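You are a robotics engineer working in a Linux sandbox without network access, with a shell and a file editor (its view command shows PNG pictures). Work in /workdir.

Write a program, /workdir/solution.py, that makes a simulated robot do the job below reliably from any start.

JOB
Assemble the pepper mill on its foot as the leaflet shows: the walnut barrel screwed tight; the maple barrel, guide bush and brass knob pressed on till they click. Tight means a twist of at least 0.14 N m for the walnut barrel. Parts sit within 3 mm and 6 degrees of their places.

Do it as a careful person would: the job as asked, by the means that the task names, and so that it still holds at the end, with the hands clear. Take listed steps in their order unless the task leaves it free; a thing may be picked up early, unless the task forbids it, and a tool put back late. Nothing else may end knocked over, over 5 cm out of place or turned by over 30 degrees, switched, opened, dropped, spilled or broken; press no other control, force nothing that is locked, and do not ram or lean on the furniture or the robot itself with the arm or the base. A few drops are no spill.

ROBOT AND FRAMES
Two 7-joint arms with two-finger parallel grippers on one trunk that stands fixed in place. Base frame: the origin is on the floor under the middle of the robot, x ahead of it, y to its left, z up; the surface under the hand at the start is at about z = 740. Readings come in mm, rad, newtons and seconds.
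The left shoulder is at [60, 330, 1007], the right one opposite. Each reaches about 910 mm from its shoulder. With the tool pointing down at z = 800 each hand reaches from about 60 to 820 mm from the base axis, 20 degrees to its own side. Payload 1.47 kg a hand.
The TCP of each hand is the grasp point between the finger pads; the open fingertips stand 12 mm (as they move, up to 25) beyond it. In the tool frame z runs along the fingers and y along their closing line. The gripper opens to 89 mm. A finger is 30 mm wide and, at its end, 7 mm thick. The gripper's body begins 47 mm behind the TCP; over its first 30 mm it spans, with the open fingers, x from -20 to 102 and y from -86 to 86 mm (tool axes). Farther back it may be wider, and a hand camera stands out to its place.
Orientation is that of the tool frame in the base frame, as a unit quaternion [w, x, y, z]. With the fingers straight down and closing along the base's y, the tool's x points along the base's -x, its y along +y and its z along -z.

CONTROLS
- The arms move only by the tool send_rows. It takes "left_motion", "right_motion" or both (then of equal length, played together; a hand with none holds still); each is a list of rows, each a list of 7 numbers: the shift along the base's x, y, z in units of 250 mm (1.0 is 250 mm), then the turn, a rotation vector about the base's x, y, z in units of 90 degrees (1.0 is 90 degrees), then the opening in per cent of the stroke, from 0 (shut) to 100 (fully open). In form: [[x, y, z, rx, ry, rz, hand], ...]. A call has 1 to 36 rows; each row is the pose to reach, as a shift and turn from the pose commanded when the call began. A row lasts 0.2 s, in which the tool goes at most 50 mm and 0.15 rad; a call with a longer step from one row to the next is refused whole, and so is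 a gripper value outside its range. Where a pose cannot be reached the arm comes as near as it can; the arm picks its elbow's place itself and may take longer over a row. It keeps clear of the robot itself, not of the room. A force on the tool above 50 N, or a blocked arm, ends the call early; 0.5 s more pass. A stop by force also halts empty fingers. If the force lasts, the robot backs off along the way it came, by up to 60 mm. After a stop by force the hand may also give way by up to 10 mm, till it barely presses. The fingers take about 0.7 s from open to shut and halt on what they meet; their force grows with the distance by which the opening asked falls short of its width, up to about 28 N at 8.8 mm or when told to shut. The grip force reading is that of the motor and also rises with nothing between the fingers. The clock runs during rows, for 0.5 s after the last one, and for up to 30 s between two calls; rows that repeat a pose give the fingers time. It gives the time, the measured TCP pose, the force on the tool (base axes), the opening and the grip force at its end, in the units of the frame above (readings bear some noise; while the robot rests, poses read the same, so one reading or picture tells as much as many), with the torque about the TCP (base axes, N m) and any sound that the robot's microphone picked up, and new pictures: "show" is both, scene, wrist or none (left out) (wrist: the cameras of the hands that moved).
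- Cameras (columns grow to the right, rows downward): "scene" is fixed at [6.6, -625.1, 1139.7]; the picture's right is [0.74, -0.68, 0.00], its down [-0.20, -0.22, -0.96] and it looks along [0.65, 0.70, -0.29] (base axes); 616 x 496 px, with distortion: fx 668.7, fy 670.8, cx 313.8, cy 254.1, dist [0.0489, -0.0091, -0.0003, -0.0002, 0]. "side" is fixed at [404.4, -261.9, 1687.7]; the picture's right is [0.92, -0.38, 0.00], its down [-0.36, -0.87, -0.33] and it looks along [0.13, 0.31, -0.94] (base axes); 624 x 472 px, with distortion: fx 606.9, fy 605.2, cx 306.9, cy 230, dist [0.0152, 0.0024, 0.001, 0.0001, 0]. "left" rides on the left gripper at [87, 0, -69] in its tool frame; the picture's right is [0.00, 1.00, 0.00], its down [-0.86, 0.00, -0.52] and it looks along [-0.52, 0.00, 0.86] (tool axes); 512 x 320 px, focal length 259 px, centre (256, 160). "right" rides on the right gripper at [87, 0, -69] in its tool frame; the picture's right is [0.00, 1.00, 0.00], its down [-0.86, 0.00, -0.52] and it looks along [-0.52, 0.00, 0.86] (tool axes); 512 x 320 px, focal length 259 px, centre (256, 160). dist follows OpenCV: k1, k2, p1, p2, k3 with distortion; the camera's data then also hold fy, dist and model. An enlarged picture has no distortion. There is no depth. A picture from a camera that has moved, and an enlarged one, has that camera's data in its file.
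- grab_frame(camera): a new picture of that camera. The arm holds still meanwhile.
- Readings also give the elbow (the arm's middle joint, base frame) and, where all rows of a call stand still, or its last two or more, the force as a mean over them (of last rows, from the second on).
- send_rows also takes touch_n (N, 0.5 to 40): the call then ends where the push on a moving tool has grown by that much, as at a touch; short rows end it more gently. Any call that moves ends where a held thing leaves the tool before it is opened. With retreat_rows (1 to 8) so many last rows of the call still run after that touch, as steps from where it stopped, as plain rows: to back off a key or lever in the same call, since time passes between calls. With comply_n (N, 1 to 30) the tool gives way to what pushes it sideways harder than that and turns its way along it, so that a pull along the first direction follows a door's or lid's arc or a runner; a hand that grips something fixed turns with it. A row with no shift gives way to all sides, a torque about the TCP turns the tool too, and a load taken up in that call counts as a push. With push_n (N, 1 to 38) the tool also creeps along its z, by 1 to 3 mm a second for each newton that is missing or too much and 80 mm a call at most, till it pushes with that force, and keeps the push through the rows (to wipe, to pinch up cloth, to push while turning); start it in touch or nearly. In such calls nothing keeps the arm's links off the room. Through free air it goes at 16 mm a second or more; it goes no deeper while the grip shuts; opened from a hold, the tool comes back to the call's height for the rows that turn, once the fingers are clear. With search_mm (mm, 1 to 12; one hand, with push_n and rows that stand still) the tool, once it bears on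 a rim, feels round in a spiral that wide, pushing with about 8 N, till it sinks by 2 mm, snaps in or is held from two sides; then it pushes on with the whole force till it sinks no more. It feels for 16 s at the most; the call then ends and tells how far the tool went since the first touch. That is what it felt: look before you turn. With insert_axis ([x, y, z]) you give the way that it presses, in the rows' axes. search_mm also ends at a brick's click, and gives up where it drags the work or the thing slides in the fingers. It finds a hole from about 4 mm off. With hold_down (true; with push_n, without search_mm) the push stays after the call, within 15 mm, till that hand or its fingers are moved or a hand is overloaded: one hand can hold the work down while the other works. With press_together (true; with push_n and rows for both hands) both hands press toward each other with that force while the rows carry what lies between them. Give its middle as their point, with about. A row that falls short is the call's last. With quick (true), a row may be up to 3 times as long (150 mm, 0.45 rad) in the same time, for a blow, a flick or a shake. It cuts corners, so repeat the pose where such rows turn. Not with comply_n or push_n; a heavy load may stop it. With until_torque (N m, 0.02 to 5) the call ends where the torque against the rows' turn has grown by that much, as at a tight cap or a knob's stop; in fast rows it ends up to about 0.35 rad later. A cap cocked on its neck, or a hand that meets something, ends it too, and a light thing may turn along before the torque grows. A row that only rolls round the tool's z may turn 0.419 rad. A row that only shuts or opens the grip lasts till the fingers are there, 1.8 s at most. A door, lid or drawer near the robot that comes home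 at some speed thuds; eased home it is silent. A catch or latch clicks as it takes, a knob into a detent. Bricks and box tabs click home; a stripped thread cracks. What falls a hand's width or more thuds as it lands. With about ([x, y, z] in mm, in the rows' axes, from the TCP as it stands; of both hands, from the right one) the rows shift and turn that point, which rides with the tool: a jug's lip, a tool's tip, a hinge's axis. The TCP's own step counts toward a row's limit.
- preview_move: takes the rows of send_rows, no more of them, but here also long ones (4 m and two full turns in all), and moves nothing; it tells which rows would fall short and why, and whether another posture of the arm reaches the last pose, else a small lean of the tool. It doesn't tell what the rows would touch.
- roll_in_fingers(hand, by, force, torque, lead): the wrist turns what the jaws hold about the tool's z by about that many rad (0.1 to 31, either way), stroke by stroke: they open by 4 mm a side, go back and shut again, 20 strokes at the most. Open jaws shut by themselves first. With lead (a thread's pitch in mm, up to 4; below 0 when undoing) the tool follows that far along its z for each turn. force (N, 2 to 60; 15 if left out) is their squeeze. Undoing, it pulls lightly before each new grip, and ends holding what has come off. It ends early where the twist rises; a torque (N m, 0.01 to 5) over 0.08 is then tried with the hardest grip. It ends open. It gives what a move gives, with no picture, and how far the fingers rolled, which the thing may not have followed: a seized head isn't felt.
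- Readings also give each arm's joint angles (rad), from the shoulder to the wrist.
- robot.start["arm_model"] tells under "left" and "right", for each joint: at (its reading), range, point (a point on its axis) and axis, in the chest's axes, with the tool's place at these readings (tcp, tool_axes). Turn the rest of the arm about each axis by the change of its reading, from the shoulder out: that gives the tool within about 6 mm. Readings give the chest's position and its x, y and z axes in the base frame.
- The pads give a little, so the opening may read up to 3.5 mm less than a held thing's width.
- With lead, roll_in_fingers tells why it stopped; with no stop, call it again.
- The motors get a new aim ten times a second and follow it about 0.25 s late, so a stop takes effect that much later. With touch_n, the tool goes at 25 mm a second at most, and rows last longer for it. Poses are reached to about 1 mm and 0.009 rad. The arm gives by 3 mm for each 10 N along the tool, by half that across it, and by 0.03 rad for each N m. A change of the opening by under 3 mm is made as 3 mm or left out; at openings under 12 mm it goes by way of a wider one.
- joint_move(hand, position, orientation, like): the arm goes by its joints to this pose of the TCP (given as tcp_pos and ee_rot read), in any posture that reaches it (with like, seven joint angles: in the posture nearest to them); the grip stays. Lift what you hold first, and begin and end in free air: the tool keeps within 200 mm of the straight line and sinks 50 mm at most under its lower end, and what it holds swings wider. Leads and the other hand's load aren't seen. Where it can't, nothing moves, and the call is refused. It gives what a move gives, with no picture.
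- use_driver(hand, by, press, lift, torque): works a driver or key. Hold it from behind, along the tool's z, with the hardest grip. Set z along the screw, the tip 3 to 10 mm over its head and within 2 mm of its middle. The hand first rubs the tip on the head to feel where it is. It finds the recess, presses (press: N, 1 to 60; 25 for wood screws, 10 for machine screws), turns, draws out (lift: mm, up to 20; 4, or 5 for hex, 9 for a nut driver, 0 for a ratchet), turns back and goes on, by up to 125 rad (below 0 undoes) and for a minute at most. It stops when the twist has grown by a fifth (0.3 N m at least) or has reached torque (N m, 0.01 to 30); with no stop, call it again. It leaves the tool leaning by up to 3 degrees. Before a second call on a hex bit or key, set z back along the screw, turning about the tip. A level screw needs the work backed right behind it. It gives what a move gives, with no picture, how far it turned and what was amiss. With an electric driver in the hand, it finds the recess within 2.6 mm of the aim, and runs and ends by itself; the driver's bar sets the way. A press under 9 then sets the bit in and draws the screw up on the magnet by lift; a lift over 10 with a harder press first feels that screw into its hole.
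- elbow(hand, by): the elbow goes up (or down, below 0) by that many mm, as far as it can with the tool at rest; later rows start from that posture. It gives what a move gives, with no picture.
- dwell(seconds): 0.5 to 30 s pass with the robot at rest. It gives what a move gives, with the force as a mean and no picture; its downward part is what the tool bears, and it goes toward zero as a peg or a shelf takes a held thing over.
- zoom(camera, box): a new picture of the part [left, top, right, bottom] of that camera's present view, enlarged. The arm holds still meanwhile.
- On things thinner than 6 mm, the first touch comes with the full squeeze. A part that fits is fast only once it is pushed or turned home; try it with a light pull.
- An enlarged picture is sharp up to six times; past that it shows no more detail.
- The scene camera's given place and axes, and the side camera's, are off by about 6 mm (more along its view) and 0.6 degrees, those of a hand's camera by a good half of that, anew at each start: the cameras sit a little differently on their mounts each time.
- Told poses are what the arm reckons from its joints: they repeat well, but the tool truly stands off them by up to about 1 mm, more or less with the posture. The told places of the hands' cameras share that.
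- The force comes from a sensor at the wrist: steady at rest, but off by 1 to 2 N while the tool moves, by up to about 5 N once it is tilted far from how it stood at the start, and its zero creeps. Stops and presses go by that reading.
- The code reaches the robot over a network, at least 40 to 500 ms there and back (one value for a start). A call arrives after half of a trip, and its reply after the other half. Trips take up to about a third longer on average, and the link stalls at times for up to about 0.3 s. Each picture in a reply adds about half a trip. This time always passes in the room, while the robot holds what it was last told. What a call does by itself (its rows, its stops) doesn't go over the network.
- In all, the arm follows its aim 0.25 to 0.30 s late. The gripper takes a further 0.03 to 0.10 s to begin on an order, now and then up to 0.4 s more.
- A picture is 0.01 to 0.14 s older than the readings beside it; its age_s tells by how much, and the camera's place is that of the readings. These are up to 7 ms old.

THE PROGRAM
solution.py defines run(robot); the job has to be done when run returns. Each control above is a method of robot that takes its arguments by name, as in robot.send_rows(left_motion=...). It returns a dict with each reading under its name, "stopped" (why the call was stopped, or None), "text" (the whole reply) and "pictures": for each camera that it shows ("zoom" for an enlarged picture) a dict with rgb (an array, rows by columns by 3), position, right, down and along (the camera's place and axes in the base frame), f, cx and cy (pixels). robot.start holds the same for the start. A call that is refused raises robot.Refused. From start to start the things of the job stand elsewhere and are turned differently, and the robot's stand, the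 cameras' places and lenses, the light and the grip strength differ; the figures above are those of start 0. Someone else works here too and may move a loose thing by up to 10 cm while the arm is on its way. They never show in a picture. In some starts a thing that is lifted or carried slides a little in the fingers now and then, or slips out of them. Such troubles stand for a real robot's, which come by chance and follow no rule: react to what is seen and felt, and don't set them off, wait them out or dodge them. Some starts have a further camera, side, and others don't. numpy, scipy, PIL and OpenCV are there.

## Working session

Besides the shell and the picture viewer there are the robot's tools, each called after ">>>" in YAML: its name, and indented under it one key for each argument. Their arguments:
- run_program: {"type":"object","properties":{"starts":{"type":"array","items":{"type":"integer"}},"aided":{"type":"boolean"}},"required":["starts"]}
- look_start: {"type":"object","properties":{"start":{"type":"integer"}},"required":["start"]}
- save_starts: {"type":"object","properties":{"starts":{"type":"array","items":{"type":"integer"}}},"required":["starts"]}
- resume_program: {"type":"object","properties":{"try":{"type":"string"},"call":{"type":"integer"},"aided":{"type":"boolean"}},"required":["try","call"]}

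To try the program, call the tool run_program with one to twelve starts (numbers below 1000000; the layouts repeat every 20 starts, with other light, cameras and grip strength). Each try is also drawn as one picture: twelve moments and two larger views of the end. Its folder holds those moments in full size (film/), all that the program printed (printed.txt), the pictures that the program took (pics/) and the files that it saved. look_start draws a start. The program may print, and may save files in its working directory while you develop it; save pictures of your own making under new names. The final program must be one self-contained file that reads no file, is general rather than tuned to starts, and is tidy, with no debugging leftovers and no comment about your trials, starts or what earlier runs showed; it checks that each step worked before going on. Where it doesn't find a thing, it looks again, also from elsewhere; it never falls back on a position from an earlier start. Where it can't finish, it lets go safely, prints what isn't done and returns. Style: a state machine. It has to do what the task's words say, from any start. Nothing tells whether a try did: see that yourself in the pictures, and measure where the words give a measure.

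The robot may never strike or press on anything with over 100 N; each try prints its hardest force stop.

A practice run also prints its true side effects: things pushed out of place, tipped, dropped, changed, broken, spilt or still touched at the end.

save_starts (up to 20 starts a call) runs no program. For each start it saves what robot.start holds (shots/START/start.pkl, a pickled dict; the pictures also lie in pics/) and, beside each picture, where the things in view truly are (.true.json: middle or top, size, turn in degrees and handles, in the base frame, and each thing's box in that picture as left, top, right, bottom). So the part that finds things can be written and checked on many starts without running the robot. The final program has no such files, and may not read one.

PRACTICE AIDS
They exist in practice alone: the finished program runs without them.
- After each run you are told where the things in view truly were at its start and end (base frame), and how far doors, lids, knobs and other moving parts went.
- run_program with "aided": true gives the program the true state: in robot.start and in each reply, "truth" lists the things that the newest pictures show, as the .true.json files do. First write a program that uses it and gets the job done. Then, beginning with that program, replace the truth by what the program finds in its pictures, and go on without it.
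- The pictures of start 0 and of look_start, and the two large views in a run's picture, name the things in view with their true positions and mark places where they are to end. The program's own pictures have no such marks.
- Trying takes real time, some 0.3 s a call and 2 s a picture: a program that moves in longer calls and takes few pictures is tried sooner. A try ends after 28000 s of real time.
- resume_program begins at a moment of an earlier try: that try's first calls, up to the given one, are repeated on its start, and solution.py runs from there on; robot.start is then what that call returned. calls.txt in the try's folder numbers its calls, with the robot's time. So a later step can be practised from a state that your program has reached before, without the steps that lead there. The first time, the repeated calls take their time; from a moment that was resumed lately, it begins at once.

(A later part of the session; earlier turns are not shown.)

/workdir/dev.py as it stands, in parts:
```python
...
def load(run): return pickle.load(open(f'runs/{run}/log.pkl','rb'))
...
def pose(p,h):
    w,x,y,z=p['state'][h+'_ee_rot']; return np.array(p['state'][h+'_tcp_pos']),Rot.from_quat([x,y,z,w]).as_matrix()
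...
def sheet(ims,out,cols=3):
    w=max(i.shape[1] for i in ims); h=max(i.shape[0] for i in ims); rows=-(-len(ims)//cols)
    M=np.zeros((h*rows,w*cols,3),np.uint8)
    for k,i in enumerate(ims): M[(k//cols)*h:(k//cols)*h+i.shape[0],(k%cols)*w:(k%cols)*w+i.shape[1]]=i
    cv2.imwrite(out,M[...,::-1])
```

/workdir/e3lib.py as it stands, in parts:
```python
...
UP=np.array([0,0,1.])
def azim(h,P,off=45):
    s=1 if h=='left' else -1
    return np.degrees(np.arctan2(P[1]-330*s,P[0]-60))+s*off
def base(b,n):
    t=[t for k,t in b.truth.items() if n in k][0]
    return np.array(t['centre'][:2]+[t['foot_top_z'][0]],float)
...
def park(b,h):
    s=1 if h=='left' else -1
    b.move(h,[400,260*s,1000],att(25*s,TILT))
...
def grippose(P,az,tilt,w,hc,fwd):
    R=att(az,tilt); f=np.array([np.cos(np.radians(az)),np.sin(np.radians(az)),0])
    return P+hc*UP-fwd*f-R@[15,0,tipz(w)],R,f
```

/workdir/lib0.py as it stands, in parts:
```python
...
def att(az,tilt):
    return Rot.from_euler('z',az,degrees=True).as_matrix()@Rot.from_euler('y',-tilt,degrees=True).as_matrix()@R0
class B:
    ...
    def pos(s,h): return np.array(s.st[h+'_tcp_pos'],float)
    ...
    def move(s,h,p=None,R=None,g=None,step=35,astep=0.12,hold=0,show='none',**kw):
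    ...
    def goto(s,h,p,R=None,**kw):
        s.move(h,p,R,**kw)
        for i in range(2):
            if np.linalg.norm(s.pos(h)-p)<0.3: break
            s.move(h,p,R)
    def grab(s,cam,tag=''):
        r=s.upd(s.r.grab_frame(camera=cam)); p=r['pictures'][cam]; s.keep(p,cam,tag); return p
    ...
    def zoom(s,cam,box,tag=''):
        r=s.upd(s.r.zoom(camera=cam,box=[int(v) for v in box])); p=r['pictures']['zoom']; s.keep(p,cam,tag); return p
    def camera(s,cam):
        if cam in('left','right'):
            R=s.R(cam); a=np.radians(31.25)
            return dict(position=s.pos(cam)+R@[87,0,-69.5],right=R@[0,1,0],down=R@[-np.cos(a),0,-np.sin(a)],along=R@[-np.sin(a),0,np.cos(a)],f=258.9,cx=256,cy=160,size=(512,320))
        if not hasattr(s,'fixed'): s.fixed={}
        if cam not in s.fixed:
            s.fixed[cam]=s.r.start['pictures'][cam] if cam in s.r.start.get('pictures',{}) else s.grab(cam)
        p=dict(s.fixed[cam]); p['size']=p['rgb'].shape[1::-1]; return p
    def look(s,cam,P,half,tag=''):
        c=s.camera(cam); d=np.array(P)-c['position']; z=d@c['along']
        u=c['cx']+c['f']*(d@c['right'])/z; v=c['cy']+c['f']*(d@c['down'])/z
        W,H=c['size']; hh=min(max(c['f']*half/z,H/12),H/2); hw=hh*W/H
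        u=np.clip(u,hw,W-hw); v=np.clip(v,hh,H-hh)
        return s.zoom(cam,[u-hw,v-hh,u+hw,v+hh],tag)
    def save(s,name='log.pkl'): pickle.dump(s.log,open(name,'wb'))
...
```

View /workdir/tmp/a.png

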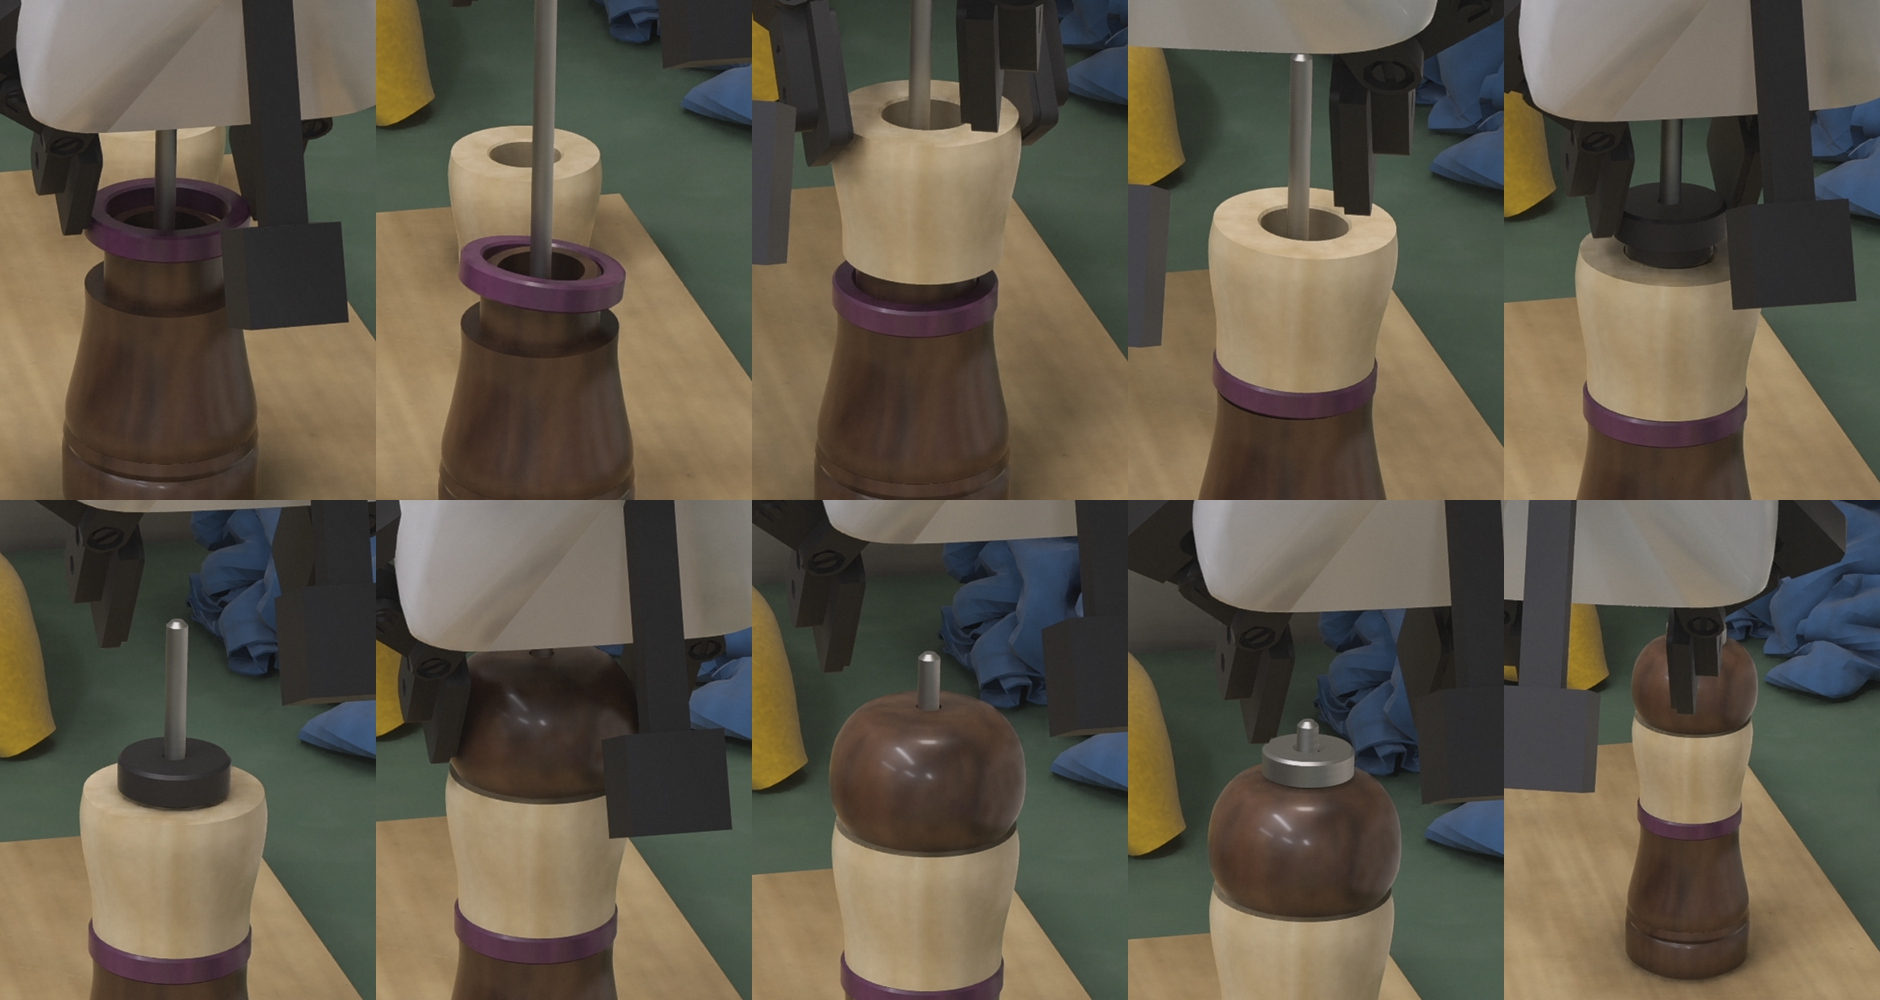

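```bash
cd /workdir; cat > e8.py <<'EOF'
DIM={'foot':(57,24),'shaft':(22,20),'coil':(12,14),'burr':(32,23),'seat':(28,8),'band':(47,8),'head':(55,34),'collar':(26,8),'walnut':(55,69),'maple':(53,42),'bush':(32,16),'knob':(20,19)}
def run(robot):
    b=B(robot); b.camera('scene')
    try:
        for h,s in(('left',1),('right',-1)):
            b.goto(h,[400,5+130*s,900],att(10*s,0))
            for g in (100,60,30,10):
                b.move(h,g=g,hold=2); b.grab(h,'finger')
                w=g*0.888
                for sg in(-1,1):
                    u=256+sg*259*(w/2+4)/115
                    b.zoom(h,[np.clip(u-96,0,320),195,np.clip(u-96,0,320)+192,315],'fingerz')
            b.move(h,g=100); park(b,h)
        for h,names in(('left',['coil','burr','seat','knob','shaft','maple']),('right',['band','bush','collar','head','walnut','foot'])):
            for n in names:
                b.grab('scene'); P=base(b,n); w,H=DIM[n]; az=azim(h,P)
                T,R,f=grippose(P,az,35,w,H+8,10)
                if n=='shaft': T,R,f=grippose(P,az,35,w,40,50)
                b.move(h,np.r_[b.pos(h)[:2],960]); b.move(h,np.r_[(T-30*f)[:2],960],R)
                for d in (T-40*f+70*UP,T):
                    b.goto(h,d,R); b.look(h,P+H/2*UP,max(w*0.4,H*0.6)+6,n)
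                if n=='shaft':
                    b.goto(h,T+100*UP,R); b.look(h,P+150*UP,15,'tip')
                b.move(h,T-40*f+70*UP)
            b.move(h,np.r_[b.pos(h)[:2],960]); park(b,h)
    finally: b.save()
EOF
cat lib0.py e3lib.py e8.py > solution.py
```

```text
(no output)
```

>>> run_program:
  starts: [1]
  aided: true

```text
start 1: the program ran to its end; ended at 175 s after 190 calls; force stops 0; side effects: none; picture: runs/011_start1/film.png
truly, at the start (base frame, mm): mill foot middle [560.0, 5.0, 766.0], turned -90.0 degrees; grinder shaft middle [610.0, 100.0, 830.0], turned -90.0 degrees; coil spring middle [435.0, 95.0, 761.0], turned -90.0 degrees; ring burr middle [435.0, 185.0, 765.0], turned -90.0 degrees; blue spring seat middle [525.0, 105.0, 758.0], turned -90.0 degrees; purple band middle [435.0, -95.0, 758.0], turned -90.0 degrees; domed mill head middle [540.0, -190.0, 771.0], turned -90.0 degrees; steel collar middle [515.0, -100.0, 758.0], turned -90.0 degrees; walnut barrel middle [605.0, -100.0, 788.0], turned -90.0 degrees; maple barrel middle [605.0, 190.0, 775.0], turned -90.0 degrees; guide bush middle [435.0, -185.0, 762.0], turned -90.0 degrees; brass knob middle [515.0, 190.0, 763.0], turned -90.0 degrees; assembly board middle [520.0, 5.0, 747.0], turned -90.0 degrees; yellow cloth middle [545.0, 460.0, 762.0], its own corners [[488.0, 520.0, 741.0], [439.0, 419.0, 744.0], [624.0, 459.0, 741.0], [588.0, 572.0, 741.0]], 24% lying open; leaflet middle [844.0, -21.0, 873.0], turned -84.0 degrees
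truly, at the end (base frame, mm): mill foot middle [560.0, 5.0, 766.0], turned -90.0 degrees; grinder shaft middle [610.0, 100.0, 830.0], turned -90.0 degrees; coil spring middle [435.0, 95.0, 761.0], turned -90.0 degrees; ring burr middle [435.0, 185.0, 765.0], turned -90.0 degrees; blue spring seat middle [525.0, 105.0, 758.0], turned -90.0 degrees; purple band middle [435.0, -95.0, 758.0], turned -90.0 degrees; domed mill head middle [540.0, -190.0, 771.0], turned -90.0 degrees; steel collar middle [515.0, -100.0, 758.0], turned -90.0 degrees; walnut barrel middle [605.0, -100.0, 788.0], turned -90.0 degrees; maple barrel middle [605.0, 190.0, 775.0], turned -90.0 degrees; guide bush middle [435.0, -185.0, 762.0], turned -90.0 degrees; brass knob middle [515.0, 190.0, 763.0], turned -90.0 degrees; yellow cloth middle [545.0, 460.0, 762.0], its own corners [[488.0, 520.0, 741.0], [439.0, 419.0, 744.0], [624.0, 459.0, 741.0], [588.0, 572.0, 741.0]], 24% lying open; assembly board middle [520.0, 5.0, 747.0], turned -90.0 degrees
```

```bash
cd /workdir; python3 - <<'EOF'
from dev import *
L=load('011_start1')
P=[q for q in L if q['cam']!='scene' and not q['tag'].startswith('finger')]
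g=lambda im:(255*(im[::-1,::-1]/255.)**0.7).astype(np.uint8)
seen={}
for q in P: seen.setdefault(q['tag'],[]).append(q)
sheet([g(v[-1]['rgb'])[:,40:-40] for k,v in seen.items() if k!='tip'],'tmp/a.png',4)
F=[q for q in L if q['tag']=='fingerz']
sheet([(255*(q['rgb']/255.)**0.5).astype(np.uint8) for q in (F[0],F[1],F[4],F[8],F[9],F[14])],'tmp/b.png',3)
EOF
```

```text
(no output)
```

View /workdir/tmp/a.png

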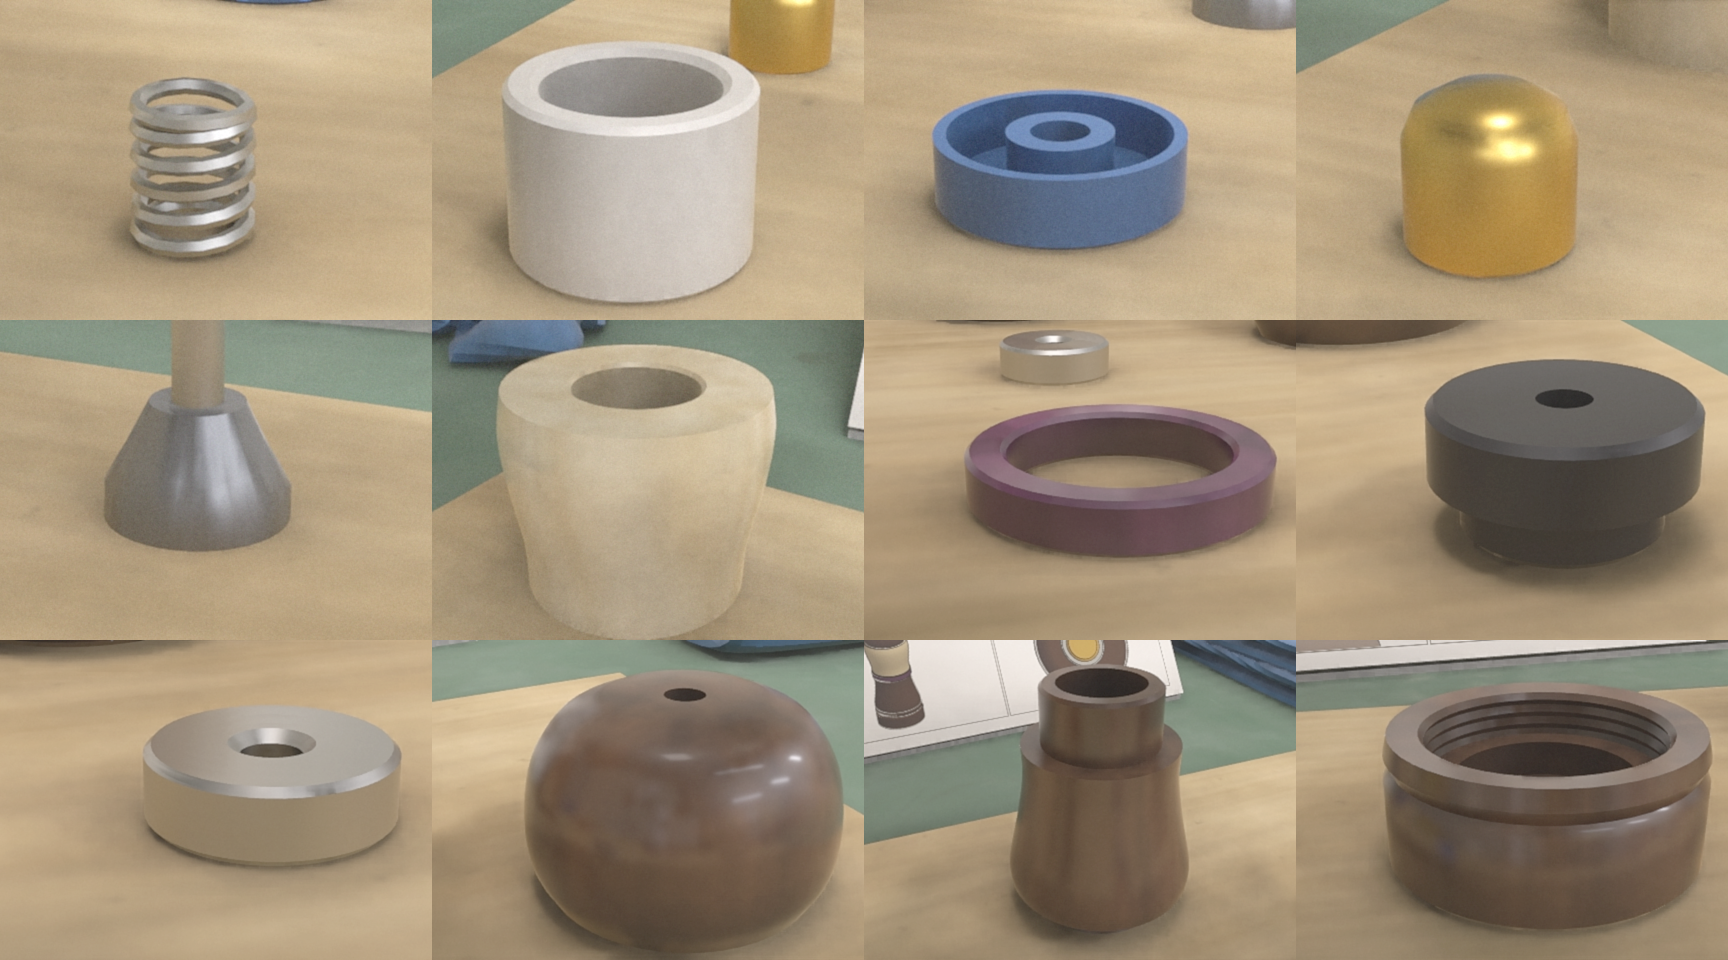

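View /workdir/tmp/b.png

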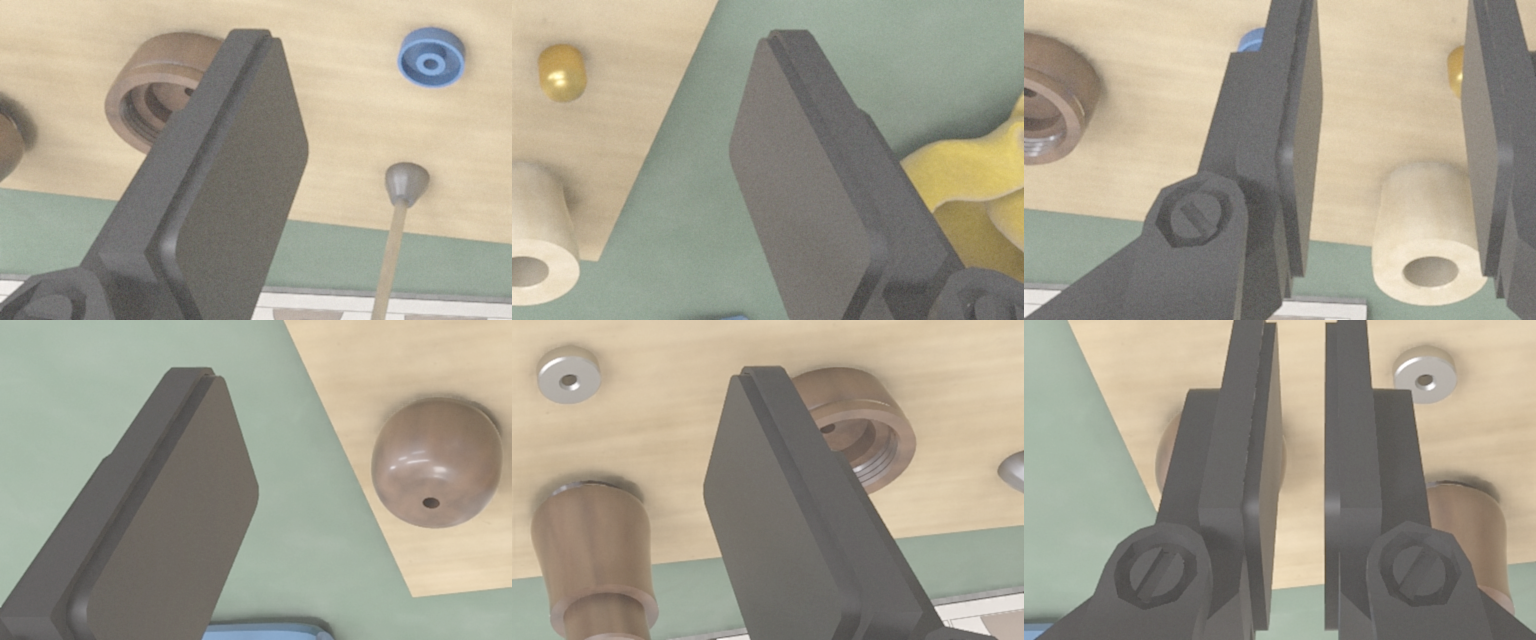

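```bash
cd /workdir; python3 - <<'EOF'
from dev import *
np.set_printoptions(precision=4)
L=load('011_start1')
for h in('left','right'):
    A=[];B=[]
    for q in L:
        if q['cam']!=h: continue
        t,R=pose(q,h); A.append(R.T@(q['position']-t)); B.append(np.r_[R.T@q['right'],R.T@q['along']])
    print(h,np.mean(A,0),np.std(A,0),np.mean(B,0),np.std(B,0))
    print(np.array(A)[:16].round(2).tolist())
for s in range(6):
    st=pickle.load(open(f'shots/{s}/start.pkl','rb'))
    for h in('left','right'):
        q=dict(st['pictures'][h],state=st); t,R=pose(q,h); print(s,h,(R.T@(q['position']-t)).round(1),R.T@q['along'],q['f'],q['cx'],q['cy'],q['rgb'].shape)
print([ (q['f'],q['cx'],q['cy'],q['state']['left_opening']) for q in L[1:8]])
EOF
```

```text
left [ 86.4165   0.7329 -70.573 ] [0.3548 0.1636 0.1365] [-0.0013  1.      0.0005 -0.5158 -0.0011  0.8567] [0.0006 0.     0.0003 0.0004 0.0004 0.0002]
[[86.78, 0.72, -70.59], [86.76, 0.81, -70.59], [86.76, 0.81, -70.49], [86.76, 0.81, -70.59], [86.76, 0.81, -70.69], [86.76, 0.81, -70.69], [86.76, 0.81, -70.69], [86.76, 0.81, -70.69], [86.76, 0.81, -70.59], [86.76, 0.81, -70.69], [86.76, 0.81, -70.69], [86.76, 0.81, -70.69], [86.31, 0.87, -70.8], [86.31, 0.41, -70.74], [86.15, 0.32, -70.36], [86.17, 0.57, -70.7]]
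right [ 87.3932   0.6832 -69.4912] [0.1879 0.1788 0.2342] [-0.0003  1.      0.0016 -0.5159 -0.0015  0.8567] [0.0005 0.     0.0007 0.0005 0.0007 0.0003]
[[87.26, 0.78, -69.3], [87.26, 0.78, -69.3], [87.26, 0.78, -69.3], [87.26, 0.78, -69.3], [87.26, 0.78, -69.3], [87.26, 0.78, -69.3], [87.26, 0.78, -69.3], [87.26, 0.78, -69.3], [87.26, 0.78, -69.3], [87.26, 0.78, -69.3], [87.26, 0.78, -69.3], [87.26, 0.78, -69.3], [87.35, 0.74, -69.91], [87.31, 0.93, -69.37], [87.56, 0.71, -69.52], [87.44, 0.65, -69.76]]
0 left [ 87.5   0.3 -70.2] [-0.5179  0.001   0.8555] 258.9 256.0 160.0 (320, 512, 3)
0 right [ 87.1   1.  -69.1] [-0.5193  0.0001  0.8546] 258.9 256.0 160.0 (320, 512, 3)
1 left [ 87.2   0.4 -70.8] [-0.5166 -0.0001  0.8562] 258.9 256.0 160.0 (320, 512, 3)
1 right [ 87.1   0.8 -69. ] [-0.5153 -0.0008  0.857 ] 258.9 256.0 160.0 (320, 512, 3)
2 left [ 86.3   0.5 -70.7] [-0.5175 -0.0011  0.8558] 258.9 256.0 160.0 (320, 512, 3)
2 right [ 85.6   0.6 -69. ] [-0.5158 -0.0009  0.8568] 258.9 256.0 160.0 (320, 512, 3)
3 left [ 86.7   0.7 -70.7] [-0.5161  0.0008  0.8565] 258.9 256.0 160.0 (320, 512, 3)
3 right [ 86.4   1.  -69.1] [-0.5164  0.0022  0.8563] 258.9 256.0 160.0 (320, 512, 3)
4 left [ 87.   -0.9 -70.7] [-0.5164 -0.0016  0.8564] 258.9 256.0 160.0 (320, 512, 3)
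4 right [ 87.2  -1.1 -69.1] [-0.5161 -0.0018  0.8566] 258.9 256.0 160.0 (320, 512, 3)
5 left [ 86.5   1.1 -70.7] [-0.5166 -0.0016  0.8561] 258.9 256.0 160.0 (320, 512, 3)
5 right [ 86.4   0.9 -69. ] [-0.5173 -0.0003  0.8558] 258.9 256.0 160.0 (320, 512, 3)
[(690.4, 549.3, -93.3, 88.8), (690.4, -34.7, -93.3, 88.8), (258.9, 256.0, 160.0, 52.9), (690.4, 442.7, -93.3, 52.9), (690.4, 72.0, -93.3, 52.9), (258.9, 256.0, 160.0, 26.9), (690.4, 362.7, -93.3, 26.9)]
```

```bash
cd /workdir && ls && cat lib0.py && cat dev.py
```

```text
dev.py
e1.py
e2.py
e3.py
e3lib.py
e4.py
e5.py
e6.py
e7.py
e8.py
kin0.py
lib0.py
mont.py
pics
runs
shots
solution.py
start0
tmp
import numpy as np, pickle
from scipy.spatial.transform import Rotation as Rot
from PIL import Image
np.set_printoptions(precision=2, suppress=True, linewidth=200)
R0=np.diag([-1.,1,-1])
def att(az,tilt):
    return Rot.from_euler('z',az,degrees=True).as_matrix()@Rot.from_euler('y',-tilt,degrees=True).as_matrix()@R0
class B:
    def __init__(s,robot):
        s.r=robot; s.st=dict(robot.start); s.truth={}; s.grip={h:(100. if robot.start[h+'_opening']>85 else 0.) for h in('left','right')}; s.upd(robot.start); s.log=[]
    def upd(s,r):
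        for k,v in r.items():
            if v is not None or k=='stopped': s.st[k]=v
        t=r.get('truth')
        if t:
            if isinstance(t,dict): t=t.get('things',t)
            for x in t: s.truth[x['name']]=x
        return r
    def pos(s,h): return np.array(s.st[h+'_tcp_pos'],float)
    def R(s,h):
        w,x,y,z=s.st[h+'_ee_rot']; return Rot.from_quat([x,y,z,w]).as_matrix()
    def rep(s,h,tag=''):
        st=s.st; print(tag,h,'t',st['time'],s.pos(h),'F',st[h+'_wrist_force'],'T',st[h+'_ft_torque'],'op',st[h+'_opening'],'gf',st[h+'_grip_force'],'stop',(st['stopped'] or '')[:80], [l[:110] for l in st['text'].split('\n') if not l.startswith(('left_','right_','time','chest','stopped')) and 'joints allow' not in l])
    def move(s,h,p=None,R=None,g=None,step=35,astep=0.12,hold=0,show='none',**kw):
        p0,Ra=s.pos(h),s.R(h)
        d=np.zeros(3) if p is None else np.array(p,float)-p0
        rv=np.zeros(3) if R is None else Rot.from_matrix(R@Ra.T).as_rotvec()
        if g is not None: s.grip[h]=float(g)
        n=int(max(1,np.ceil(np.linalg.norm(d)/step),np.ceil(np.linalg.norm(rv)/astep)))
        n=min(n,36-hold)
        rows=[list(d*(i/n)/250)+list(rv*(i/n)/(np.pi/2))+[s.grip[h]] for i in range(1,n+1)]
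        rows+= [rows[-1]]*hold
        rows=[[float(v) for v in r] for r in rows]
        if show!='none': kw['show']=show
        return s.upd(s.r.send_rows(**{h+'_motion':rows},**kw))
    def goto(s,h,p,R=None,**kw):
        s.move(h,p,R,**kw)
        for i in range(2):
            if np.linalg.norm(s.pos(h)-p)<0.3: break
            s.move(h,p,R)
    def grab(s,cam,tag=''):
        r=s.upd(s.r.grab_frame(camera=cam)); p=r['pictures'][cam]; s.keep(p,cam,tag); return p
    def keep(s,p,cam,tag):
        q=dict(p); q.update(tag=tag,cam=cam,state={k:v for k,v in s.st.items() if k.startswith(('left_','right_'))},truth=dict(s.truth)); s.log.append(q)
    def zoom(s,cam,box,tag=''):
        r=s.upd(s.r.zoom(camera=cam,box=[int(v) for v in box])); p=r['pictures']['zoom']; s.keep(p,cam,tag); return p
    def camera(s,cam):
        if cam in('left','right'):
            R=s.R(cam); a=np.radians(31.25)
            return dict(position=s.pos(cam)+R@[87,0,-69.5],right=R@[0,1,0],down=R@[-np.cos(a),0,-np.sin(a)],along=R@[-np.sin(a),0,np.cos(a)],f=258.9,cx=256,cy=160,size=(512,320))
        if not hasattr(s,'fixed'): s.fixed={}
        if cam not in s.fixed:
            s.fixed[cam]=s.r.start['pictures'][cam] if cam in s.r.start.get('pictures',{}) else s.grab(cam)
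        p=dict(s.fixed[cam]); p['size']=p['rgb'].shape[1::-1]; return p
    def look(s,cam,P,half,tag=''):
        c=s.camera(cam); d=np.array(P)-c['position']; z=d@c['along']
        u=c['cx']+c['f']*(d@c['right'])/z; v=c['cy']+c['f']*(d@c['down'])/z
        W,H=c['size']; hh=min(max(c['f']*half/z,H/12),H/2); hw=hh*W/H
        u=np.clip(u,hw,W-hw); v=np.clip(v,hh,H-hh)
        return s.zoom(cam,[u-hw,v-hh,u+hw,v+hh],tag)
    def save(s,name='log.pkl'): pickle.dump(s.log,open(name,'wb'))
    def T(s,n):
        return np.array([t for k,t in s.truth.items() if n in k][0]['centre'],float)
def tipz(w): return 55*np.cos(np.arcsin((w/2-8.9)/55))-30
def pct(w): return float(np.clip(w/0.888,0,100))
def tr(b,*names):
    b.grab('scene')
    for n in names:
        t=[t for k,t in b.truth.items() if n in k][0]; print('   TRUTH',t['name'],t['centre'],'yaw',t['yaw'],'tilt',t['tilt'],t.get('foot_top_z'), {k:v for k,v in t.items() if k not in('name','centre','yaw','tilt','foot_top_z','size')})
def joints(b,h): print('   q',b.st[h+'_joint angles'],'elbow',b.st[h+'_elbow'])
import numpy as np, pickle, cv2
from scipy.spatial.transform import Rotation as Rot
np.set_printoptions(precision=2, suppress=True, linewidth=200)
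def load(run): return pickle.load(open(f'runs/{run}/log.pkl','rb'))
def proj(c,P):
    d=np.asarray(P,float)-c['position']; z=d@c['along']
    return np.stack([c['cx']+c['f']*(d@c['right'])/z, c['cy']+c['f']*(d@c['down'])/z],-1)
def pose(p,h):
    w,x,y,z=p['state'][h+'_ee_rot']; return np.array(p['state'][h+'_tcp_pos']),Rot.from_quat([x,y,z,w]).as_matrix()
def rect(p,O,U,V,ur,vr,s=4,grid=10):
    us=np.arange(ur[0],ur[1],1/s); vs=np.arange(vr[1],vr[0],-1/s)
    P=O+us[None,:,None]*U+vs[:,None,None]*V
    uv=proj(p,P).astype(np.float32)
    im=cv2.remap(p['rgb'],uv[...,0],uv[...,1],cv2.INTER_LINEAR)
    im=(255*(im/255.)**0.7).astype(np.uint8)
    if grid:
        for u in range(int(np.ceil(ur[0]/grid))*grid,int(ur[1]),grid):
            x=int((u-ur[0])*s); im[::3,x]=(255,0,0) if u==0 else (255,255,0); cv2.putText(im,str(u),(x,10),0,0.33,(0,255,255),1)
        for v in range(int(np.ceil(vr[0]/grid))*grid,int(vr[1]),grid):
            y=min(int((vr[1]-v)*s),im.shape[0]-1); im[y,::3]=(255,0,0) if v==0 else (255,255,0); cv2.putText(im,str(v),(0,y),0,0.33,(0,255,255),1)
    return im
def sheet(ims,out,cols=3):
    w=max(i.shape[1] for i in ims); h=max(i.shape[0] for i in ims); rows=-(-len(ims)//cols)
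    M=np.zeros((h*rows,w*cols,3),np.uint8)
    for k,i in enumerate(ims): M[(k//cols)*h:(k//cols)*h+i.shape[0],(k%cols)*w:(k%cols)*w+i.shape[1]]=i
    cv2.imwrite(out,M[...,::-1])
```

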